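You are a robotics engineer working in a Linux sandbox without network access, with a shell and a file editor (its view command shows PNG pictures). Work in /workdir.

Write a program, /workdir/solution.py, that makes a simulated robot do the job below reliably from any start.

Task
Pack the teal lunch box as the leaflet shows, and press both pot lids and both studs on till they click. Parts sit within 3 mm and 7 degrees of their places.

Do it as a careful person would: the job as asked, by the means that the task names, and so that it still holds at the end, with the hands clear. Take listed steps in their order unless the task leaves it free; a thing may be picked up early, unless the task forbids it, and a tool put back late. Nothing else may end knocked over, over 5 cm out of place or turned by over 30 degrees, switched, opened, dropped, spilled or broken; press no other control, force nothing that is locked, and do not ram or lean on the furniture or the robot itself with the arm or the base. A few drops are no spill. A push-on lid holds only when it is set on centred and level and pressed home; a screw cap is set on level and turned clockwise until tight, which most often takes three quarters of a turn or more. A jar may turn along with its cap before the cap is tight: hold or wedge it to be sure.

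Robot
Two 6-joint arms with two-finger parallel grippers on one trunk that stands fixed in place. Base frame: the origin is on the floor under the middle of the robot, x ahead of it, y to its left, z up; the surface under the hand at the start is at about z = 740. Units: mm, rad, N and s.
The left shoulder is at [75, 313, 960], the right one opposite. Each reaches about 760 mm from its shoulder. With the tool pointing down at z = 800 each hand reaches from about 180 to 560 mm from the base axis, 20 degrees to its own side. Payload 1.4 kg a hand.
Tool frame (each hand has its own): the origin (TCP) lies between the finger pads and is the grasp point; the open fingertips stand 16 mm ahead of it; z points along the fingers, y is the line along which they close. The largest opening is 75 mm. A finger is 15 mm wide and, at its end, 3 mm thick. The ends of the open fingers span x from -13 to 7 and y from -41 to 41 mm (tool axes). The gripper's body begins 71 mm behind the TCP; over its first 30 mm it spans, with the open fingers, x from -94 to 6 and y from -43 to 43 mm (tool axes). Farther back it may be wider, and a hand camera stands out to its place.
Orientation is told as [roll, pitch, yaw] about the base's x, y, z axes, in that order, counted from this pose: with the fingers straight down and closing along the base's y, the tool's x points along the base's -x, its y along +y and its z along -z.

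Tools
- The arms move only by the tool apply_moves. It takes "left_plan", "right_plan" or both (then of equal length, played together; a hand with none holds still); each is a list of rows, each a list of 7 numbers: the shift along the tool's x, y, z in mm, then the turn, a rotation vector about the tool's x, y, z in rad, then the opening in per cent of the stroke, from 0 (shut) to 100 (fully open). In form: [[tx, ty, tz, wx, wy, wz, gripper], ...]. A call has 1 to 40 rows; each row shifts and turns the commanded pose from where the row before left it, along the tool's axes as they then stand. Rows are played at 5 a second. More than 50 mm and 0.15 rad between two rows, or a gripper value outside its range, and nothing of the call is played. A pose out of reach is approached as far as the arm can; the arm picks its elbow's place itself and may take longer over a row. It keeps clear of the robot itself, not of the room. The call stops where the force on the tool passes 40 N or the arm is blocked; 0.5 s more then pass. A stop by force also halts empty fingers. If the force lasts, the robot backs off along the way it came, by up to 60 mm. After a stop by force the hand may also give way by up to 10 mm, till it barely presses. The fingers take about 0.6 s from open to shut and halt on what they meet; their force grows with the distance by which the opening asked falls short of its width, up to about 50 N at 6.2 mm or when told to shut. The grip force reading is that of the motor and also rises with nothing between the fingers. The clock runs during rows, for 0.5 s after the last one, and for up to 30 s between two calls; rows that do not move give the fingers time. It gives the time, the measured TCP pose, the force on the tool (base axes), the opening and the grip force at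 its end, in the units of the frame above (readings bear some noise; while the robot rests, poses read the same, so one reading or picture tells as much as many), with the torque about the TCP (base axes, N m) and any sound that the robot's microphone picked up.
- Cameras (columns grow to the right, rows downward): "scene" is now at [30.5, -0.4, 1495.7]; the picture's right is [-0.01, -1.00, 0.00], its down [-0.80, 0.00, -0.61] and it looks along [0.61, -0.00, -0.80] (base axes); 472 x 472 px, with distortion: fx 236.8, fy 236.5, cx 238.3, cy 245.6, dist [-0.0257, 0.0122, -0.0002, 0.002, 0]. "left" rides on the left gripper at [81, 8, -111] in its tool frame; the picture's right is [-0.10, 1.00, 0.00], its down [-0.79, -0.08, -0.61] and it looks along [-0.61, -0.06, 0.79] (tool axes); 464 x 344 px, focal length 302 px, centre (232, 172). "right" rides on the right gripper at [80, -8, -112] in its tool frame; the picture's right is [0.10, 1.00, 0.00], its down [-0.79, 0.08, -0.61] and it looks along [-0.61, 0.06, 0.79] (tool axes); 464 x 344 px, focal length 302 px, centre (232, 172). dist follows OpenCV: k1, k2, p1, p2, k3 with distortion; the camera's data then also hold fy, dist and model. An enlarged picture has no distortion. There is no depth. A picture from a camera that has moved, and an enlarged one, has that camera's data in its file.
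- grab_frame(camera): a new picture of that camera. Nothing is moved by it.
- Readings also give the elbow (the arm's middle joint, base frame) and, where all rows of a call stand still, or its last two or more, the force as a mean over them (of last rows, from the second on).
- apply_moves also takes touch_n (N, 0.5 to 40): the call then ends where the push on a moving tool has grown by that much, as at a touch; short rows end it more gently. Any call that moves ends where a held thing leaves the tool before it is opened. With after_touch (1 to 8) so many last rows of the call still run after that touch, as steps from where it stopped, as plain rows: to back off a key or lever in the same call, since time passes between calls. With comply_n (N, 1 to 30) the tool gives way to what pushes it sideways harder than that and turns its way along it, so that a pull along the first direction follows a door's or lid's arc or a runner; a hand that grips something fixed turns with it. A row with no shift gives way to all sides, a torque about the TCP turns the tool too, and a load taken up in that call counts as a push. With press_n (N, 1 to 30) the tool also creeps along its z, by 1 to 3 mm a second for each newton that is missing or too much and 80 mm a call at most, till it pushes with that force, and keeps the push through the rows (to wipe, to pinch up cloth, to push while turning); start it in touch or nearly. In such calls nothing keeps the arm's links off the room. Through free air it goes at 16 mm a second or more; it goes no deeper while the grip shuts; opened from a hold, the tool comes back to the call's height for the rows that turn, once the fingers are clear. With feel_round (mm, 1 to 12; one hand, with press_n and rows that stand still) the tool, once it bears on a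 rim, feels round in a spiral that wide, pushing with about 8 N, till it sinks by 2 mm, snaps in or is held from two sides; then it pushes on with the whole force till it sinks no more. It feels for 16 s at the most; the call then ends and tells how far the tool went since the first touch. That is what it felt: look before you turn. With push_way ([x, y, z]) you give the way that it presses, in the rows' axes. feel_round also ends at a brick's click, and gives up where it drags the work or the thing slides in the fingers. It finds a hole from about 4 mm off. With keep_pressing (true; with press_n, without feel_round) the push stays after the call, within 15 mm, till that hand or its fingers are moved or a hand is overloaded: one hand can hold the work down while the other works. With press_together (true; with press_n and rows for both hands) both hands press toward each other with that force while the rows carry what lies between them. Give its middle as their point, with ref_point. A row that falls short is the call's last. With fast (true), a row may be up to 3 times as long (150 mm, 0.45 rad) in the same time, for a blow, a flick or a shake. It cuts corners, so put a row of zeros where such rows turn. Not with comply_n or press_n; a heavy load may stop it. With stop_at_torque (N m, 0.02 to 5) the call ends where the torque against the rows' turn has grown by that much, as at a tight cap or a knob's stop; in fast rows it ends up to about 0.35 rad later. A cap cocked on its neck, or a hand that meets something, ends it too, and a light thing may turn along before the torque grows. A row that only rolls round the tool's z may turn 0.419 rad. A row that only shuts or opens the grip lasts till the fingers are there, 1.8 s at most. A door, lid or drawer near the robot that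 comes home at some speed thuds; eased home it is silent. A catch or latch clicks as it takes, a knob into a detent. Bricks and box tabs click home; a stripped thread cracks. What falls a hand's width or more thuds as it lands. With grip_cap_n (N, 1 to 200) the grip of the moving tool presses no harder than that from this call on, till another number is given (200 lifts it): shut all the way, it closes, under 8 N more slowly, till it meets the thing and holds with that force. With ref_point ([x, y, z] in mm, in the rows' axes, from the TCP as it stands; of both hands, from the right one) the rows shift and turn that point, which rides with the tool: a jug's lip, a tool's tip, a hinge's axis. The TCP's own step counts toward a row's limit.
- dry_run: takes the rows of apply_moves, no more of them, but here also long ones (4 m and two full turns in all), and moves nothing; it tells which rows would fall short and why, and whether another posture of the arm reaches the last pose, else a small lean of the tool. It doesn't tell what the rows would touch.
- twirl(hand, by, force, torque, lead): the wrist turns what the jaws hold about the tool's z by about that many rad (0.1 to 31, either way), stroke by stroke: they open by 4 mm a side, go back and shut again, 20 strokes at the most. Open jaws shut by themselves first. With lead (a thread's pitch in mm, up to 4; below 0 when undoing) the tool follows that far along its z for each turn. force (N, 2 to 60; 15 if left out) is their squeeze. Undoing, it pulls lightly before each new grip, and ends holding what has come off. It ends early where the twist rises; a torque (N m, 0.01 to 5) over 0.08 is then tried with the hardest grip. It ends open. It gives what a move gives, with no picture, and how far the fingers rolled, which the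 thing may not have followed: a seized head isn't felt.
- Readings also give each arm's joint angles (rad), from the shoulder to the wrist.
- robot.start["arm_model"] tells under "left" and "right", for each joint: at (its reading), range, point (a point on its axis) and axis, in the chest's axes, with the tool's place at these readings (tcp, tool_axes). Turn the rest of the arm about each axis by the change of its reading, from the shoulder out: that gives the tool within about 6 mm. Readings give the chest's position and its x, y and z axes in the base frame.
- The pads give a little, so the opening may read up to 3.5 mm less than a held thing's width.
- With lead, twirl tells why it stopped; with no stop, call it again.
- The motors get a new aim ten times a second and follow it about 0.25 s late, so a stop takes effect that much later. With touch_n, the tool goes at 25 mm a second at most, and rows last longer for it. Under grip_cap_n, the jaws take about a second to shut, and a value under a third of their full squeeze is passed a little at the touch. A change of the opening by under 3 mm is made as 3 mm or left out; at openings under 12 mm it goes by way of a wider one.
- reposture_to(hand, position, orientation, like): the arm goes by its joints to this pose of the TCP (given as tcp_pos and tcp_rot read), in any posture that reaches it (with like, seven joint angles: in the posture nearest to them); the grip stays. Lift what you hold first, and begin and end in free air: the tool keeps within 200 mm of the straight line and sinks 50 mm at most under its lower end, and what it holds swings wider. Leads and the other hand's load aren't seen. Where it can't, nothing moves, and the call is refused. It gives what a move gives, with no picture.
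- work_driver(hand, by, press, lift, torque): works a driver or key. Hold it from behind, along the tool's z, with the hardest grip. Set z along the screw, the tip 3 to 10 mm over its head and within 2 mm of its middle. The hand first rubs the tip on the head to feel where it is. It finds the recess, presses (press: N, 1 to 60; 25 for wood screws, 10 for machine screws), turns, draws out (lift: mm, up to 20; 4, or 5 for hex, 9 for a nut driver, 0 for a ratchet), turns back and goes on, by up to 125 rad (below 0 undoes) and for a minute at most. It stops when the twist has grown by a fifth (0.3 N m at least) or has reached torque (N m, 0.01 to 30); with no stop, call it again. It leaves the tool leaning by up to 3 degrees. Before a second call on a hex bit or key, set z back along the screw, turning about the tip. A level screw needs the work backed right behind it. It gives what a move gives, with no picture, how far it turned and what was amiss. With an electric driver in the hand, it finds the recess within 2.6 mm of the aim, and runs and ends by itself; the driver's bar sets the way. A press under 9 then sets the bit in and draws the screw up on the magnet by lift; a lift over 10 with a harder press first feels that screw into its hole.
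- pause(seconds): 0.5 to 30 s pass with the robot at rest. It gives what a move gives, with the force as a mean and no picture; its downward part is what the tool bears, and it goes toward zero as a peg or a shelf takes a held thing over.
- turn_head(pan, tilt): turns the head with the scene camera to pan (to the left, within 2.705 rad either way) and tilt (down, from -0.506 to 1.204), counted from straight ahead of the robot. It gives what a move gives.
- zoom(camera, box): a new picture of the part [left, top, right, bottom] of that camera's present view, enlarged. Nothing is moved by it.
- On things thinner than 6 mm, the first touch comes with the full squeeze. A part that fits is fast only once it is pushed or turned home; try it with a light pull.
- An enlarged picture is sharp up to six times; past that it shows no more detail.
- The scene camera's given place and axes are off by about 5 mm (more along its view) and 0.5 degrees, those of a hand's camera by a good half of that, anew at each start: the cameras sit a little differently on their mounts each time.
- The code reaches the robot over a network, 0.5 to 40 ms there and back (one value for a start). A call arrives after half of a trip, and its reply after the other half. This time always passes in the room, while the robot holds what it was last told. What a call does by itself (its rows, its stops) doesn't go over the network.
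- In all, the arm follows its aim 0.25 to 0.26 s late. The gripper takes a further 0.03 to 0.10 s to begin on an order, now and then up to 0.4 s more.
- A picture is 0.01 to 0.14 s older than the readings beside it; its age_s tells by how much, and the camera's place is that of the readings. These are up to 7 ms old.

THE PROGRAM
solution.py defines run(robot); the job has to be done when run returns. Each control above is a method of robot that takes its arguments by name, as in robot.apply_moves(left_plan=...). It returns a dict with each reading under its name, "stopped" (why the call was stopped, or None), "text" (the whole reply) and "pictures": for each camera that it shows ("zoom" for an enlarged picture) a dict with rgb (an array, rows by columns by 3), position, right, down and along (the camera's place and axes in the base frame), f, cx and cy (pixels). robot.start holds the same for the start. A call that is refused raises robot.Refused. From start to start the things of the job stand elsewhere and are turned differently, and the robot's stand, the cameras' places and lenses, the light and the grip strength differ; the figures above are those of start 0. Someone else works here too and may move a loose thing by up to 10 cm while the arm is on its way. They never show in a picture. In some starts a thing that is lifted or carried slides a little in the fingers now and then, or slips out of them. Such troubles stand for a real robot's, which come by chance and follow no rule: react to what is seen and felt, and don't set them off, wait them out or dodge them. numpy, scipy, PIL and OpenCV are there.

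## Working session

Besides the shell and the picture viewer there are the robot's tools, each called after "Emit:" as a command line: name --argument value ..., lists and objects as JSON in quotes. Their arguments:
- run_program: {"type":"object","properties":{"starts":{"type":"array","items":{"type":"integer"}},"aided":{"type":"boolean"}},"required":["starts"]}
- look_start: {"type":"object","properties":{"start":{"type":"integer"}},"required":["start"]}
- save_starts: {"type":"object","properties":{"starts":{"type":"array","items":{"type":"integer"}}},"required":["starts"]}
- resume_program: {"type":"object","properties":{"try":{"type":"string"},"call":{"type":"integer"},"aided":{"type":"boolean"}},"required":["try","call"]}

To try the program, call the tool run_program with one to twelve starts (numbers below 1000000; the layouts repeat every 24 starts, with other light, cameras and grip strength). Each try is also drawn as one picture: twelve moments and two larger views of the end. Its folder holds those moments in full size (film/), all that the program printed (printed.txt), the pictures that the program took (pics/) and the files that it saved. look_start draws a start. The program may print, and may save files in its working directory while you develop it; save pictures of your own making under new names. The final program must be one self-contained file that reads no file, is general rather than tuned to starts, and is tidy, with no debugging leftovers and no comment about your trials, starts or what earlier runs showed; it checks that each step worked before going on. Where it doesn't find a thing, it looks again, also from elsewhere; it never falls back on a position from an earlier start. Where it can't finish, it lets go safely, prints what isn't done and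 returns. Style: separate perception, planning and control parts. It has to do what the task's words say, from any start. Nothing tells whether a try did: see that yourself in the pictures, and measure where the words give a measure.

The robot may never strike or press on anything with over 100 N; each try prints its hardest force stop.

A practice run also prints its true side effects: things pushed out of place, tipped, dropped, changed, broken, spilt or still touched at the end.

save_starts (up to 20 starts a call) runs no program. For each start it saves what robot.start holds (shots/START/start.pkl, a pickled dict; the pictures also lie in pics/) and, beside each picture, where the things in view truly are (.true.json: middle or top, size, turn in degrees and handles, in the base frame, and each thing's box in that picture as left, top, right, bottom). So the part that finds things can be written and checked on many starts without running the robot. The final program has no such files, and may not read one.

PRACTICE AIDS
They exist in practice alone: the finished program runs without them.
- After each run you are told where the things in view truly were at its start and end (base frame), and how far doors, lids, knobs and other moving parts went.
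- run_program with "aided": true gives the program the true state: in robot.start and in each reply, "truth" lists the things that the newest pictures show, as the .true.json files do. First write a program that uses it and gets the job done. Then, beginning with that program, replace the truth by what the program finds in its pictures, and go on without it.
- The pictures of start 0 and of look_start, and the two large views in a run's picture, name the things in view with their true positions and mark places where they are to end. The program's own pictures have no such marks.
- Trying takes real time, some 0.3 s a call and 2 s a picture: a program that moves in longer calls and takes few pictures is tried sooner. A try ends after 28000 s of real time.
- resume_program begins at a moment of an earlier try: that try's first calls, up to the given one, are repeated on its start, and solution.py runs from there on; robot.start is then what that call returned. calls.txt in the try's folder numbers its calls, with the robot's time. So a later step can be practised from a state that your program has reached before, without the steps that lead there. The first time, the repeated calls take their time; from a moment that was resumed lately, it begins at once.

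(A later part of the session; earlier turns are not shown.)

```bash
cd /workdir && wc -l src/* && ls
```

```text
   12 src/_head.py
  134 src/a_geom.py
   65 src/b_kin.py
  232 src/c_parts.py
  298 src/d_vision.py
  312 src/e_world.py
  114 src/f_eyes.py
  332 src/g_plan.py
  143 src/h_arm.py
  238 src/i_job.py
 1880 total
build.py
dev
mont.py
pics
runs
shots
solution.py
src
start0
tmp
truth.py
```

```bash
cd /workdir && cat src/_head.py src/a_geom.py src/b_kin.py src/c_parts.py
```

```text
import itertools
from dataclasses import dataclass, field
from functools import cache, cached_property

import cv2
import numpy as np
from scipy.linalg import block_diag
from scipy.ndimage import gaussian_filter1d, maximum_filter1d
from scipy.spatial import ConvexHull
from scipy.spatial.transform import Rotation


# ----------------------------------------------------------------------------------------------
# Geometry
# ----------------------------------------------------------------------------------------------

EX, EY, EZ = np.eye(3)
DOWN = np.diag([-1.0, 1.0, -1.0])  # tool axes with the fingers down, closing along the base's y


def unit(v):
    return np.asarray(v, float) / (np.linalg.norm(v, axis=-1, keepdims=True) + 1e-12)


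def turn(vector):
    return cv2.Rodrigues(np.asarray(vector, float))[0]


def turn_vector(R):
    return Rotation.from_matrix(R).as_rotvec()


def turn_onto(a, b):
    """The smallest rotation that takes the direction a to b."""
    axis = np.cross(a, b)
    return turn(unit(axis) * np.arctan2(np.linalg.norm(axis), np.dot(a, b)))


def pose(R=np.eye(3), p=(0, 0, 0)):
    T = np.eye(4)
    T[:3, :3], T[:3, 3] = R, p
    return T


def shift(x, y, z):
    return pose(p=(x, y, z))


def spin(axis, degrees):
    return pose(turn(axis * np.radians(degrees)))


def inverse(T):
    return pose(T[:3, :3].T, -T[:3, :3].T @ T[:3, 3])


def apply(T, points):
    return np.asarray(points, float) @ T[:3, :3].T + T[:3, 3]


def nudged(T, step):
    """T shifted by step[:3] and turned about its own origin by step[3:], in the outer axes."""
    return pose(turn(step[3:]) @ T[:3, :3], T[:3, 3] + step[:3])


def difference(T, origin):
    """The step that nudges origin onto T."""
    return np.r_[T[:3, 3] - origin[:3, 3], turn_vector(T[:3, :3] @ origin[:3, :3].T)]


def raised(T, height):
    return shift(0, 0, height) @ T


def gap(A, B):
    """Distance (mm) and angle (degrees) between two poses."""
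    step = difference(A, B)
    return np.linalg.norm(step[:3]), np.degrees(np.linalg.norm(step[3:]))


def between(A, B, share):
    return nudged(A, difference(B, A) * share)


def heading(T):
    return np.degrees(np.arctan2(T[1, 0], T[0, 0]))


def ring(radius, z, count=48, centre=(0, 0)):
    angle = np.arange(count) * 2 * np.pi / count
    return np.c_[centre[0] + radius * np.cos(angle), centre[1] + radius * np.sin(angle), np.full(count, float(z))]


def rectangle(xs, ys, z, corner=0.0):
    """Outline of a level rectangle with rounded corners."""
    points = []
    for k, (x, y) in enumerate([(xs[1] - corner, ys[1] - corner), (xs[0] + corner, ys[1] - corner),
                                (xs[0] + corner, ys[0] + corner), (xs[1] - corner, ys[0] + corner)]):
        for angle in (k + np.linspace(0, 1, 5 if corner else 1)) * np.pi / 2:
            points.append((x + corner * np.cos(angle), y + corner * np.sin(angle), z))
    return np.array(points, float)


def layers(zs, edge):
    """Heights and insets of the slices through a prism whose top and bottom edges are rounded."""
    angles = np.linspace(0, np.pi / 2, 4) if edge else [0.0]
    return [(z + way * edge * (1 - np.sin(a)), edge * (1 - np.cos(a))) for z, way in zip(zs, (1, -1)) for a in angles]


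def block(xs, ys, zs, edge=0.0, corner=0.0):
    corner = max(corner, edge)
    return np.vstack([rectangle((xs[0] + d, xs[1] - d), (ys[0] + d, ys[1] - d), z, corner - d)
                      for z, d in layers(zs, edge)])


def cylinder(radius, zs, edge=0.0, centre=(0, 0), count=48):
    return np.vstack([ring(radius - d, z, count, centre) for z, d in layers(zs, edge)])


def both(size):
    return -size / 2, size / 2


class Solid:
    """A convex body, as the planes that bound it."""

    def __init__(self, corners):
        self.corners = np.asarray(corners, float)
        planes = ConvexHull(self.corners).equations
        _, first = np.unique(planes.round(3) + 0.0, axis=0, return_index=True)
        self.normals, self.offsets = planes[first, :3], planes[first, 3]
        self.centre = (self.corners.min(0) + self.corners.max(0)) / 2
        self.radius = np.linalg.norm(self.corners - self.centre, axis=1).max()

    def distance(self, points):
        """Distance of the points from the body, never overstated; negative inside."""
        return (points @ self.normals.T + self.offsets).max(axis=-1)

    def entry(self, eye, points, margin):
        """Where the lines from the eye enter the body grown by margin, as shares of the way to the points."""
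        start = self.normals @ eye + self.offsets - margin
        slope = (points - eye) @ self.normals.T
        slope[np.abs(slope) < 1e-9] = 1e-9
        share = -start / slope
        enter = np.where(slope < 0, share, 0.0).max(axis=1)
        return np.where(enter < np.where(slope > 0, share, np.inf).min(axis=1), enter, np.inf)
# ----------------------------------------------------------------------------------------------
# Arm kinematics
# ----------------------------------------------------------------------------------------------

HANDS = ("left", "right")
HOME = np.array([0.0, 0.45, 1.6, 0.8, 0.0, 0.0])  # a posture well inside all limits


class Kinematics:
    """Closed-form kinematics of one arm. Joints: azimuth, shoulder, elbow, wrist pitch, wrist swing, roll."""

    SHOULDER_OFFSET, UPPER_ARM, WRIST = 20.0, 264.0, 74.0
    FOREARM, FOREARM_BEND = np.hypot(245.0, 60.0), np.arctan2(60.0, 245.0)
    TOOL = np.array([44.0, 0.0, 166.3])  # the TCP, seen from where the last two axes cross
    MASSES = np.array([1.3, 1.0, 0.45, 0.4, 0.6])  # kg, from the upper arm to the gripper
    LOW = np.array([-2.58, -1.53, 0.04, -1.53, -1.53, -2.059])
    HIGH = np.array([2.58, 2.05, 3.05, 1.53, 1.53, 2.059])

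    def __init__(self, hand):
        self.base = np.array([60.0, 300.0 if hand == "left" else -300.0, 960.0])

    def chain(self, q):
        """Tool pose, and a point on and the direction of each joint's axis."""
        R = turn(EZ * q[0])
        shoulder = self.base + R[:, 0] * self.SHOULDER_OFFSET
        elbow = shoulder + R @ turn(EY * q[1])[:, 2] * self.UPPER_ARM
        wrist = elbow + R @ turn(EY * (q[1] + q[2] - self.FOREARM_BEND))[:, 2] * self.FOREARM
        link = R @ turn(EY * (q[1] + q[2] + q[3]))
        cross = wrist + link[:, 2] * self.WRIST
        tool = link @ turn(EX * q[4]) @ turn(EZ * q[5])
        points = np.array([self.base, shoulder, elbow, wrist, cross, cross])
        axes = np.array([EZ, R[:, 1], R[:, 1], R[:, 1], link[:, 0], tool[:, 2]])
        return pose(tool, cross + tool @ self.TOOL), points, axes

    def joints(self, T):
        """Joint angles for tool poses (..., 4, 4); the arm is straight where they are too far."""
        R = T[..., :3, :3]
        cross = T[..., :3, 3] - R @ self.TOOL - self.base
        azimuth = np.arctan2(cross[..., 1], cross[..., 0])
        out = np.stack([np.cos(azimuth), np.sin(azimuth), 0 * azimuth], -1)
        side = np.stack([-np.sin(azimuth), np.cos(azimuth), 0 * azimuth], -1)
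        x, y, z = R[..., 0], R[..., 1], R[..., 2]
        pitch = np.arctan2((z * out).sum(-1), z[..., 2]) % (2 * np.pi)
        swing = -np.arcsin(np.clip((z * side).sum(-1), -1, 1))
        roll = np.arctan2((x * side).sum(-1), (y * side).sum(-1))
        r = (cross * out).sum(-1) - self.SHOULDER_OFFSET - self.WRIST * np.sin(pitch)
        h = cross[..., 2] - self.WRIST * np.cos(pitch)
        span = np.hypot(r, h)
        a, b = self.UPPER_ARM, self.FOREARM
        bend = np.arccos(np.clip((span ** 2 - a * a - b * b) / (2 * a * b), -1, 1))
        shoulder = np.arctan2(r, h) - np.arctan2(b * np.sin(bend), a + b * np.cos(bend))
        elbow = bend + self.FOREARM_BEND
        return np.stack([azimuth, shoulder, elbow, pitch - shoulder - elbow, swing, roll], -1)

    def ease(self, q):
        """Above 0 for joint angles that the arm can take; 1 or more where it is well inside all its limits."""
        room = np.minimum(q - self.LOW, self.HIGH - q).min(-1)
        return np.minimum((q[..., 2] - self.FOREARM_BEND - 0.35) / 0.4, (room - 0.08) / 0.2)

    def torques(self, q):
        """What the arm's weight puts on each joint (N m)."""
        T, points, axes = self.chain(q)
        middles = np.array([*(points[1:4] + points[2:5]) / 2, points[4] + 10 * T[:3, 2], apply(T, (-40, 0, -95))])
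        moments = np.cross(middles - points[:, None], -9.81e-3 * self.MASSES[:, None] * EZ)
        return np.sum(np.sum(moments * axes[:, None], axis=2) * np.triu(np.ones((6, 5)), -1), axis=1)
# ----------------------------------------------------------------------------------------------
# The parts, as convex pieces in their own axes (mm)
# ----------------------------------------------------------------------------------------------

TABLE = 740.0
ROUND = 24  # a round part is treated as having this many like sides


@dataclass(eq=False)
class Kind:
    """Shape, colours and handling of one kind of thing."""
    name: str
    size: tuple  # of the block or cylinder about the origin that the fingers take
    colours: str  # the names of those that its surface shows
    sides: int = 2  # how many turns about z leave it looking the same
    two_way: bool = True  # the same upside down
    topples: bool = True  # may lie on its side or its top
    squeeze: float = 25.0  # N
    outlines: list = field(default_factory=list)  # (corners, colour, style of the edge)
    solids: list = field(default_factory=list)  # (Solid, colour)
    seats: list = field(default_factory=list)  # (kind, pose) of what it is made to hold

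    def solid(self, corners, colour=None):
        self.solids.append((Solid(corners), colour))
        return self

    def outline(self, corners, colour, style="outer"):
        self.outlines.append((corners, colour, style))
        return self

    def piece(self, corners, colour):
        return self.solid(corners, colour).outline(corners, colour)

    @cached_property
    def corners(self):
        points = np.vstack([solid.corners for solid, _ in self.solids])
        return points[ConvexHull(points).vertices]

    @cached_property
    def radius(self):
        return np.linalg.norm(self.corners, axis=1).max()

    @cached_property
    def symmetries(self):
        return np.array([spin(EZ, 360 * k / self.sides) @ spin(EX, flip)
                         for flip in (0, 180)[:1 + self.two_way] for k in range(self.sides)])

    @cached_property
    def rests(self):
        """The ways in which it can lie on a level top, upright first."""
        lying = [spin(EX, 90)] + [spin(EY, 90)] * (self.sides == 2) + [spin(EX, 180)] * (not self.two_way)
        return [T for T in [np.eye(4)] + lying * self.topples if self.steadiness(T) > 0.1]

    def steadiness(self, T):
        """Its least width over its height, in a pose."""
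        sizes = np.ptp(apply(T, self.corners), axis=0)
        return sizes[:2].min() / sizes[2]

    def standing(self, T, level):
        """T raised or lowered so that the thing's lowest point is at that level."""
        return raised(T, level - apply(T, self.corners)[:, 2].min())

    def likest(self, goal, T):
        """Of all poses in which the thing looks as it does at the goal, the nearest to T."""
        goal = max(goal @ self.symmetries, key=lambda other: np.sum(other[:3, :3] * T[:3, :3]))
        return pose(turn_onto(T[:3, 2], goal[:3, 2]) @ T[:3, :3], goal[:3, 3]) if self.sides == ROUND else goal


def brick(name, size, colour, edge, **traits):
    return Kind(name, size, colour, **traits).piece(block(*map(both, size), edge), colour)


def drum(name, width, height, colour, edge, **traits):
    kind = Kind(name, (width, width, height), colour, sides=ROUND, **traits)
    return kind.piece(cylinder(width / 2, both(height), edge, count=36), colour)


def make_sandwich():
    kind = Kind("sandwich", (52, 52, 46), "crumb ham green", sides=4, squeeze=GENTLE)
    kind.piece(block(both(51), both(51), both(12), 2.0), "bread")
    for way in (-1, 1):
        kind.piece(block(both(51), both(51), sorted((way * 11, way * 23)), 3.1), "bread")
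        kind.piece(np.vstack([rectangle(both(width), both(width), way * z, 1.0)
                              for width, z in ((53, 6.2), (53, 7.8), (52, 10.7))]), "ham green")
    return kind


def make_flapjack():
    kind = Kind("flapjack", (48, 32, 43), "brown", two_way=False, squeeze=GENTLE)
    return kind.piece(block(*map(both, kind.size), 3.0), "brown crumb")


def make_cucumber():
    kind = drum("cucumber", 34.7, 44, "green pale", 0.0, squeeze=GENTLE)
    return kind.outline(ring(15.7, 22.05), "pale").outline(ring(15.7, -22.05), "pale")


def make_pot(colour, filling):
    kind = Kind(colour + " pot", (52, 52, 42), f"{colour} {filling}", ROUND, two_way=False, topples=False, squeeze=15.0)
    kind.piece(np.vstack([ring(26, 21), ring(24.7, -20), ring(23.7, -21)]), colour)
    return kind.outline(ring(24.3, 21.05), kind.colours, "crease")


def make_pot_lid(colour):
    return drum(colour + " pot lid", 58, 12, colour, 0.8, two_way=False, topples=False, squeeze=35.0)


def make_stud():
    kind = Kind("stud", (20, 20, 20), "lime", sides=ROUND, two_way=False, squeeze=40.0)
    kind.piece(np.vstack([ring(r, z, 24) for r, z in ((10.5, 3), (10.5, 7.6), (7.5, 9.1), (3, 10))]), "lime")
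    kind.piece(cylinder(9.3, (-10, 3), count=24), "lime")
    return kind.outline(ring(4.5, -10.05, 24), "lime", "dark")


def make_lid():
    """The clear lid; its origin is in the middle of the handle's bar."""
    kind = Kind("clear lid", (68.7, 13.2, 11.2), "lime", two_way=False, topples=False, squeeze=45.0)
    kind.piece(block(both(68.7), both(13.2), both(11.2), 3.3), "lime")
    kind.solid(block(both(217), both(146), (-LID_DROP, -19.6)), "clear")
    for way in (-1, 1):
        kind.piece(block(sorted((way * 25.1, way * 34.3)), both(13.2), (-19.6, -4.6), 1.0), "lime")
        kind.piece(cylinder(12, (-LID_DROP, EYELET - LID_DROP), centre=(way * PEG_X, 0), count=24), "lime")
    return kind


def make_box():
    """The lunch box; its origin is on the table under its middle, and x points to the pots' end."""
    kind = Kind("lunch box", (217.8, 146, RIM), "teal", sides=1, two_way=False, topples=False)
    shell = [rectangle(both(217.8 - 2 * inset), both(146 - 2 * inset), z, 6.0)
             for z, inset in ((0, 7), (0.9, 3.5), (3.5, 0.9), (7, 0), (RIM - 1.2, 0), (RIM, 1.2))]
    kind.outline(np.vstack(shell), "teal")
    kind.outline(rectangle(both(211.9), both(140.6), RIM, 1.0), "teal", "dark")
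    kind.solid(block(both(215), both(144), (0, FLOOR)), "teal")
    for x in (-41.9, -22.9, 42.1):
        kind.solid(block((x - 1.4, x + 1.4), both(141), (0, PARTITION)), "teal")
        kind.outline(rectangle((x - 1.4, x + 1.4), both(142), PARTITION), "teal", "bright")
    for way in (-1, 1):
        kind.solid(block(sorted((way * 105.9, way * 108.8)), both(144), (0, RIM)), "teal")
        kind.solid(block(both(215), sorted((way * 70.3, way * 73)), (0, RIM)), "teal")
        kind.piece(block(sorted((way * 107.6, way * 135)), both(27.4), (RIM - 5, RIM), 1.0, 1.5), "teal")
        kind.piece(np.vstack([cylinder(3.9, (RIM, PEG - 2), centre=(way * PEG_X, 0), count=16),
                              ring(2.6, PEG, 16, (way * PEG_X, 0))]), "teal")
        kind.outline(ring(30.3, COLLAR, centre=(POT_X, way * POT_Y)), "teal", "bright")
        kind.outline(ring(26.5, COLLAR, centre=(POT_X, way * POT_Y)), "teal", "dark")
    return kind


def make_board(name, sides):
    kind = Kind(name, (308.6, 228, BOARD), "white", sides=sides, two_way=False, topples=False)
    return kind.piece(block(both(308.6), both(228), (0, BOARD), 1.0), "white")


def make_food_board():
    """The board with the dividers' rack and the ice pack's stand."""
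    kind = make_board("food board", sides=1)
    kind.piece(block((75.5, 149.2), (3.8, 96.2), (BOARD, 22.8)), "wood")
    kind.piece(block((-134.4, 15.2), (74.8, 102), (BOARD, 20.5)), "wood")
    kind.seats = [(DIVIDER, shift(112, y, 35)) for y in (15, 50, 85)] + [(ICE_PACK, shift(-60, 88.5, 35))]
    return kind


GENTLE = 4.5  # N, a squeeze that leaves no dent in soft food
FLOOR, COLLAR, PARTITION, RIM, PEG = 4.0, 15.6, 32.4, 34.0, 49.7  # heights in the box
BOARD, PEG_X, POT_X, POT_Y, LID_DROP, EYELET = 10.0, 122.1, 74.7, 35.0, 50.4, 3.8

DIVIDER = brick("divider", (61, 3, 50), "lime", 0.8)
ICE_PACK = brick("ice pack", (138, 15, 50), "blue", 3.0, squeeze=40.0)
CHEESE = brick("cheese", (48, 32, 44), "yellow", 2.0, squeeze=GENTLE)
SANDWICH, CUCUMBER, FLAPJACK = make_sandwich(), make_cucumber(), make_flapjack()
RED_POT, YELLOW_POT = make_pot("red", "jam"), make_pot("yellow", "bread")
RED_LID, YELLOW_LID = make_pot_lid("red"), make_pot_lid("yellow")
STUD, CLEAR_LID, BOX = make_stud(), make_lid(), make_box()
FOOD_BOARD, LID_BOARD = make_food_board(), make_board("lid board", sides=2)


@dataclass(eq=False)
class Seat:
    """The place of one part, on the box or on another part."""
    kind: Kind
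    base: Kind
    pose: np.ndarray
    entry: float = 0.0  # of a close fit: how far above its place the part is first guided
    snap: float = 0.0  # of a push fit: how far above its place it begins to bear

    def __str__(self):
        return self.kind.name


def seat_in_box(kind, x, y, entry=0.0, yaw=0.0, level=FLOOR, snap=0.0):
    return Seat(kind, BOX, kind.standing(shift(x, y, 0) @ spin(EZ, yaw), level), entry, snap)


LEAFLET = [
    *(seat_in_box(DIVIDER, x, y, entry=30) for x, y in ((-74.6, 0), (9.6, 24), (9.6, -24))),
    seat_in_box(ICE_PACK, -32.4, 0, entry=30, yaw=90),
    *(seat_in_box(SANDWICH, -74.6, y) for y in (35.8, -35.8)),
    *(seat_in_box(kind, 9.6, y) for kind, y in ((CHEESE, -47.8), (CUCUMBER, 0), (FLAPJACK, 47.8))),
    *(seat_in_box(kind, POT_X, y, entry=11.6) for kind, y in ((RED_POT, -POT_Y), (YELLOW_POT, POT_Y))),
    *(Seat(lid, pot, shift(0, 0, 18), 9.0, 2.0) for lid, pot in ((RED_LID, RED_POT), (YELLOW_LID, YELLOW_POT))),
    seat_in_box(CLEAR_LID, 0, 0, entry=16, level=RIM),
    *(seat_in_box(STUD, x, 0, entry=12, level=RIM + EYELET, snap=4.0) for x in (-PEG_X, PEG_X)),
]

PLATFORM = block((-200, 152), (-480, 480), (815, 895))  # the slab that carries the arms

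# A finger from tip to root, in the tool's axes: z, least x, most x, inner face, outer face (y beyond the opening).
FINGER = np.array([(16, -3.5, 5.35, 0.2, 2.05), (14.5, -4.1, 6.15, -0.35, 2.65), (11, -5.4, 4.95, -0.9, 4.05),
                   (6, -10.4, 4.9, -0.75, 5.0), (0, -16.5, 4.9, -0.55, 6.05), (-8, -24.2, 5.2, 0.0, 7.15),
                   (-14, -29.4, 5.9, 0.3, 8.35), (-22, -35.9, 6.1, 0.7, 11.6), (-32, -44, 6.1, 1.1, 15.7),
                   (-42, -52.2, 5.75, 1.55, 20.4), (-50, -58.8, 4.55, 1.9, 24.4)])
PALM = block((-94, 7), both(128), (-135, -52))
CAMERA = np.vstack([rectangle((0, x), both(44), z) for x, z in ((84, -94), (104, -120), (104, -135))])
WRIST = cylinder(45, (-215, -135), centre=(-44, 0), count=12)
STROKE = 75.0


def fingers(width, slices=range(len(FINGER))):
    """The pieces of both fingers between those slices, at an opening."""
    return [np.array([(x, way * (width / 2 + y), z) for z, x0, x1, y0, y1 in FINGER[first:last + 1]
                      for x in (x0, x1) for y in (y0, y1)])
            for way in (-1, 1) for first, last in itertools.pairwise(slices)]



def make_fingertips():
    kind = Kind("fingertips", (60, STROKE, 40), "black")
    for piece in fingers(STROKE, range(8)):
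        kind.piece(piece, "black")
    return kind


FINGERTIPS = make_fingertips()
```

```bash
cd /workdir && cat src/d_vision.py
```

```text
# ----------------------------------------------------------------------------------------------
# Perception: fitting a thing's outline to a picture
# ----------------------------------------------------------------------------------------------

TABLE_TINT = np.array([180.0, 140.0, 100.0])  # pictures are balanced so that the table has this colour
COLOURS = {  # hue (degrees), saturation and value, each as lowest, highest and the width of the fade beyond
    "teal": ((162, 197, 12), (0.25, 1, 0.12), (0.06, 9, 0.04)),
    "blue": ((201, 224, 6), (0.3, 1, 0.12), (0.25, 9, 0.1)),
    "lime": ((61, 105, 7), (0.45, 1, 0.2), (0.25, 9, 0.1)),
    "green": ((58, 125, 8), (0.42, 1, 0.2), (0.05, 0.75, 0.15)),
    "pale": ((52, 100, 6), (0.13, 0.42, 0.06), (0.7, 9, 0.1)),
    "red": ((-16, 16, 6), (0.4, 1, 0.2), (0.22, 9, 0.1)),
    "jam": ((-22, 8, 6), (0.4, 1, 0.2), (0.2, 9, 0.1)),
    "yellow": ((37, 54, 3), (0.52, 1, 0.16), (0.4, 9, 0.12)),
    "brown": ((22, 34, 3), (0.72, 1, 0.14), (0.25, 0.9, 0.1)),
    "bread": ((34, 52, 3.5), (0.22, 0.68, 0.08), (0.4, 9, 0.1)),
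    "crumb": ((34, 48, 2.5), (0.2, 0.42, 0.06), (0.7, 9, 0.1)),
    "ham": ((-15, 20, 4), (0.3, 0.8, 0.1), (0.3, 1.1, 0.1)),
    "wood": ((26, 42, 4), (0.45, 0.9, 0.1), (0.35, 1.1, 0.1)),
    "white": ((-30, 330, 1), (0, 0.22, 0.07), (0.62, 9, 0.15)),
}


def window(x, low, high, fade):
    return np.clip((x - low) / fade + 1, 0, 1) * np.clip((high - x) / fade + 1, 0, 1)


def likeness(rgb, colours):
    """How well (0 to 1) balanced colours fit any of the named ones."""
    hue, saturation, value = cv2.split(cv2.cvtColor(np.float32(rgb) / 255, cv2.COLOR_RGB2HSV))
    channels = (hue + 30) % 360 - 30, saturation, value
    return np.max([np.prod([window(x, *limits) for x, limits in zip(channels, COLOURS[colour])], axis=0)
                   for colour in colours.split()], axis=0)


@dataclass(eq=False)
class View:
    """A picture without distortion, and where its camera is believed to be."""
    rgb: np.ndarray
    focal: float
    centre: np.ndarray
    pose: np.ndarray
    in_the_way: list = field(default_factory=list)  # (pose from the camera, Solid) of the robot and what it holds

    @property
    def screens(self):
        return [(self.pose @ T, solid, None) for T, solid in self.in_the_way]

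    def screen(self, T, solids):
        self.in_the_way += [(inverse(self.pose) @ T, solid) for solid in solids]

    @property
    def eye(self):
        return self.pose[:3, 3]

    def project(self, points):
        local = (points - self.eye) @ self.pose[:3, :3]
        return local[..., :2] / np.maximum(local[..., 2:], 1.0) * self.focal + self.centre, local[..., 2]

    def in_front(self, corners):
        """Of a convex piece, the part that lies in front of the camera."""
        depth = (corners - self.eye) @ self.pose[:3, 2] - 25.0
        front = depth > 0
        a, b = corners[front, None], corners[None, ~front]
        share = depth[front, None] / (depth[front, None] - depth[None, ~front])
        return np.vstack([corners[front], (a + (b - a) * share[..., None]).reshape(-1, 3)])

    def rays(self, pixels):
        """The steps along the pixels' lines of sight for one unit of depth."""
        flat = (np.asarray(pixels, float) - self.centre) / self.focal
        return flat @ self.pose[:3, :2].T + self.pose[:3, 2]

    def at_level(self, pixels, level):
        rays = self.rays(pixels)
        return self.eye + rays * (level - self.eye[2]) / np.minimum(rays[..., 2:], -1e-3)

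    def covers(self, pixels, border=4):
        return ((pixels > border) & (pixels < np.array(self.rgb.shape[1::-1]) - border)).all(axis=-1)

    def sample(self, pixels):
        return cv2.remap(self.rgb, np.float32(pixels - 0.5), None, cv2.INTER_LINEAR, borderMode=cv2.BORDER_REPLICATE)


def placed_solids(kind, T):
    return [(T, solid, colour) for solid, colour in kind.solids]


def in_line(view, solids, middle, radius):
    """Those of the solids that may overlap a ball in the picture."""
    if not solids:
        return []
    offsets = np.array([T[:3, :3] @ solid.centre + T[:3, 3] for T, solid, _ in solids] + [middle]) - view.eye
    sizes = np.array([solid.radius for _, solid, _ in solids] + [radius]) + 20
    cones = np.arcsin(np.minimum(sizes / np.linalg.norm(offsets, axis=1), 1))
    apart = np.arccos(np.clip(unit(offsets[:-1]) @ unit(offsets[-1]), -1, 1))
    return list(itertools.compress(solids, apart < cones[:-1] + cones[-1]))


def first_met(view, solids, points, margin=0.0):
    """The colour of the first solid on each line of sight, and its distance as a share of the point's."""
    colours, shares = np.full(len(points), "", object), np.full(len(points), np.inf)
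    rays = unit(points - view.eye)
    for T, solid, colour in solids:
        offset = apply(T, solid.centre) - view.eye
        near = np.flatnonzero(offset @ offset - (rays @ offset) ** 2 < (solid.radius + margin + 1) ** 2)
        if len(near):
            back = inverse(T)
            share = solid.entry(apply(back, view.eye), apply(back, points[near]), margin)
            first = share < shares[near]
            colours[near[first]], shares[near[first]] = colour, share[first]
    return colours, shares


def contour(view, corners, spacing):
    """Points along the outline of a convex piece as the camera sees it, and their outward normals in the picture."""
    corners = view.in_front(corners)
    pixels, depth = view.project(corners)
    hull = cv2.convexHull(np.float32(pixels), returnPoints=False).ravel() if len(corners) else []
    if len(hull) < 3:
        return np.zeros((0, 3)), np.zeros((0, 2))
    following = np.roll(hull, -1)
    sides = pixels[following] - pixels[hull]
    lengths = np.linalg.norm(sides, axis=1)
    ends = np.cumsum(lengths)
    run = np.arange(spacing / 2, ends[-1], spacing)
    side = np.searchsorted(ends, run)
    a, b, share = hull[side], following[side], 1 - (ends[side] - run) / lengths[side]
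    share = (share * depth[a] / (share * depth[a] + (1 - share) * depth[b]))[:, None]
    return corners[a] * (1 - share) + corners[b] * share, unit(sides[side, ::-1] * (1, -1))


class Edges:
    """The edge points that a thing in a given pose should show, and what the picture has across each of them."""

    def __init__(self, view, kind, T, others, outer_only=False):
        self.view = view
        scale = view.focal / max(view.project(T[:3, 3])[1], 50.0)
        spacing = np.clip(kind.radius * scale / 12, 2.5, 7.0)
        outlines = [(*contour(view, apply(T, corners), spacing), colour, style)
                    for corners, colour, style in kind.outlines if style == "outer" or not outer_only]
        points, normals = (np.vstack([outline[k] for outline in outlines]) for k in (0, 1))
        colours, styles = (np.repeat([outline[k] for outline in outlines], [len(o[0]) for o in outlines])
                           for k in (2, 3))
        pixels, depth = view.project(points)
        outer = styles == "outer"
        beside = view.eye + view.rays(pixels + 0.8 * normals * outer[:, None]) * (depth[:, None] - 1.5)
        keep, self.blends = view.covers(pixels), np.zeros(len(points), bool)  # blends: the same colour lies behind
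        for solids, margin in ((view.screens, 1.5), (placed_solids(kind, T), -0.2), (others, 0.3)):
            met, share = first_met(view, solids, beside[keep], margin)
            self.blends[keep] = alike = (met == colours[keep]) & outer[keep]
            keep[keep] = (share > 1) & ~(alike & (solids is not others))
        if len({colour for _, colour in kind.solids}) > 1:  # a piece of which a mere sliver shows has no clear edge
            met, _ = first_met(view, placed_solids(kind, T), view.eye + view.rays(pixels - 3 * normals)[keep])
            keep[keep] = met == colours[keep]
        self.pixels, self.normals, self.colours, self.styles, self.blends = (
            a[keep] for a in (pixels, normals, colours, styles, self.blends))
        self.scale = scale
        across = self.normals @ view.pose[:3, :2].T
        lean = np.sum(self.normals * (self.pixels - view.centre), axis=1, keepdims=True) / view.focal
        gradient = (across - lean * view.pose[:3, 2]) * view.focal / depth[keep, None]
        self.jacobian = np.c_[gradient, np.cross(points[keep] - T[:3, 3], gradient)]  # pixels per nudge of T

    def __len__(self):
        return len(self.pixels)

    def measure(self, reach):
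        """Offsets across each edge point (pixels), and how much each of them looks like that edge (0 to 1)."""
        steps = np.arange(-int(2 * reach) - 7, int(2 * reach) + 8) / 2
        lines = self.pixels[:, None] + steps[:, None] * self.normals[:, None]
        along = self.normals[:, None, ::-1] * (1, -1)
        profile = sum(self.view.sample(lines + k * along) for k in (-1.2, 0, 1.2)) / 3
        slope = 2 * gaussian_filter1d(profile, 1.4, axis=1, order=1)
        inner, outer = (sum(np.roll(profile, way * k, axis=1) for k in (3, 4, 5, 6)) / 4 for way in (1, -1))
        strength, match = np.linalg.norm(slope, axis=2), np.zeros(profile.shape[:2])
        for colour, style in set(zip(self.colours, self.styles)):
            rows = (self.colours == colour) & (self.styles == style)
            if colour == "black":
                match[rows] = window(inner[rows].max(2) / (outer[rows].max(2) + 1), 0, 0.62, 0.15) * window(
                    np.ptp(inner[rows], axis=2), 0, 45, 15) * window(outer[rows].max(2), 70, 999, 25)
                continue
            inside = likeness(inner[rows], colour)
            outside = likeness(outer[rows], "crumb" if colour == "bread" else colour)  # shaded wood looks like bread
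            if style == "outer":
                match[rows] = inside * (1 - np.where(self.blends[rows, None], 0.3, 0.8) * outside)
            else:
                match[rows] = inside * outside
            if style in ("bright", "dark"):
                strength[rows] = np.maximum(slope[rows].sum(axis=2) * (-0.55 if style == "bright" else 0.55), 0)
        before, after = np.roll(strength, 1, axis=1), np.roll(strength, -1, axis=1)
        peak = (strength >= before) & (strength > after)
        offsets = steps + 0.25 * (before - after) / np.minimum(before - 2 * strength + after, -1e-6) * peak
        score = peak * match * window(strength, 5, 999, 3.5) * (0.6 + 0.4 * np.minimum(strength / 25, 1))
        return offsets[:, 7:-7], score[:, 7:-7]


@dataclass(eq=False)
class Fit:
    """A pose fitted to a picture. The picture's cost of a nudge x of it is x.information.x - 2 pull.x."""
    pose: np.ndarray
    quality: float = 0.0  # the share of its edge points that the picture bears out
    count: int = 0
    information: np.ndarray = None
    pull: np.ndarray = None


def fit_outline(view, kind, expected, spread, others, start=None):
    """The likeliest pose of a thing, given the picture and a prior of that mean and covariance."""
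    T, stiffness = expected if start is None else start, np.linalg.inv(spread)
    others, reach = in_line(view, others, T[:3, 3], kind.radius), None
    for _ in range(6):
        edges = Edges(view, kind, T, others, outer_only=reach is None or reach > 6)
        if len(edges) < 10:
            return Fit(T, count=len(edges))
        J, rows = edges.jacobian, np.arange(len(edges))
        finest = max(1.5, 0.7 * edges.scale)
        reach = reach or np.clip(2.5 * np.sqrt(np.sum(J @ spread * J, axis=1).mean()), 2 * finest, 24)
        offsets, score = edges.measure(reach + 1)
        step, drift = np.zeros(6), difference(T, expected)
        for width in np.maximum(reach * np.array([0.7, 0.55, 0.4, 0.3]), 0.6 * finest):
            misses = offsets - (J @ step)[:, None]
            best = (score * np.exp(-0.5 * (misses / width) ** 2)).argmax(axis=1)
            offset, miss, found = offsets[rows, best], misses[rows, best], score[rows, best]
            weight = found / (1 + (2 * miss / width) ** 2) / (0.7 * width) ** 2
            information = J.T @ (J * weight[:, None])
            step = np.linalg.solve(information + stiffness, J.T @ (weight * offset) - stiffness @ drift)
        T, miss = nudged(T, step), offset - J @ step
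        if reach <= finest:
            break
        reach = max(reach / 2, finest)
    borne_out = window(found, 0.35, 1, 0.25) * window(np.abs(miss), 0, 0.45 * finest, 0.45 * finest)
    share = np.where(edges.blends | (edges.styles != "outer"), 0.4, 1.0)
    return Fit(T, borne_out @ share / (share.sum() + 3), len(edges), information, J.T @ (weight * miss))


def best_fit(view, kind, expected, spread, others, tries):
    """Fit from the expected pose and, while that leaves doubt, from so many other likely poses."""
    best, chance = fit_outline(view, kind, expected, spread, others), np.random.default_rng(0)
    for k in range(tries if best.count >= 10 else 0):
        if best.quality < 0.8:
            start = nudged(best.pose if k % 2 else expected, chance.multivariate_normal(np.zeros(6), 0.4 * spread))
            best = max(best, fit_outline(view, kind, expected, spread, others, start), key=lambda fit: fit.quality)
    return best


def silhouette(view, kind, T, shape, origin=(0, 0), scale=1.0, own=False):
    """A mask of the thing in a part of the picture; with own, less the wooden pieces."""
    mask = np.zeros(shape, np.uint8)
    for corners, colour, style in kind.outlines:
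        pixels, _ = view.project(view.in_front(apply(T, corners)))
        if style == "outer" and len(pixels) and np.ptp(corners, axis=0).all():
            hull = cv2.convexHull(np.int32(((pixels - origin) * scale - 0.5) * 8))
            cv2.fillConvexPoly(mask, hull, int(not own or colour != "wood"), shift=3)
    return mask


def likely_poses(view, kind, evidence, ground):
    """Resting poses whose silhouettes match the blobs of a map of the thing's colours, as (score, pose)."""
    found = []
    blobs = cv2.morphologyEx(np.uint8(evidence > 0.5), cv2.MORPH_OPEN, np.ones((3, 3), np.uint8))
    count, _, stats, middles = cv2.connectedComponentsWithStats(blobs)
    for (left, top, width, height, area), middle in zip(stats[1:], middles[1:]):
        spot = view.at_level(middle, TABLE + 20)
        density = view.focal / view.project(spot)[1]
        if area > 0.25 * np.prod(sorted(kind.size)[:2]) * density ** 2:
            found += match_blob(view, kind, evidence, ground, middle, (left, top, width, height))
    return sorted(found, key=lambda item: -item[0])


def match_blob(view, kind, evidence, ground, middle, bounds):
    """The best matches of each way of resting with one blob, as (score, pose)."""
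    found, density = [], view.focal / view.project(view.at_level(middle, TABLE + 20))[1]
    scale = min(1.0, 22 / (np.sqrt(np.prod(sorted(kind.size)[1:])) * density / 2))
    half = int(1.25 * kind.radius * density * scale) + 4
    slack = np.array(bounds[2:]) * scale / 2 + 0.3 * half
    size = np.int32(2 * (slack + half)) + 1
    origin = np.array(bounds[:2]) + np.array(bounds[2:]) / 2 - size / 2 / scale
    M = np.c_[np.eye(2) * scale, -origin * scale + (scale - 1) / 2]
    patch = cv2.warpAffine(cv2.blur(evidence, (int(1 / scale + 0.5),) * 2), M, tuple(size))
    for rest in kind.rests:
        height = kind.standing(rest, 0)[2, 3]
        spot = view.at_level(middle, ground(view.at_level(middle, TABLE + height)) + height)
        span = 360 / kind.sides if abs(rest[2, 2]) > 0.5 else 180 if kind.two_way else 360
        matches = []
        for yaw in np.arange(0, span, 10 if span > 20 else 20):
            T = pose(p=spot) @ spin(EZ, yaw) @ rest
            inside = silhouette(view, kind, T, (2 * half,) * 2, middle - half / scale, scale, own=True)
            around = cv2.dilate(inside, np.ones((7, 7), np.uint8)) - inside
            template = np.float32(inside / max(inside.sum(), 1) - 0.8 * around / max(around.sum(), 1))
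            _, score, _, corner = cv2.minMaxLoc(cv2.matchTemplate(patch, template, cv2.TM_CCORR))
            pixel = origin + (np.array(corner) + half) / scale
            level = ground(view.at_level(pixel, spot[2])) + height
            matches.append((score, yaw, pose(T[:3, :3], view.at_level(pixel, level))))
        matches.sort(key=lambda match: -match[0])
        apart = [m for m in matches if 25 < abs(m[1] - matches[0][1]) < span - 25]
        found += [(score, T) for score, _, T in matches[:1] + apart[:1] if score > 0.15]
    return found
```

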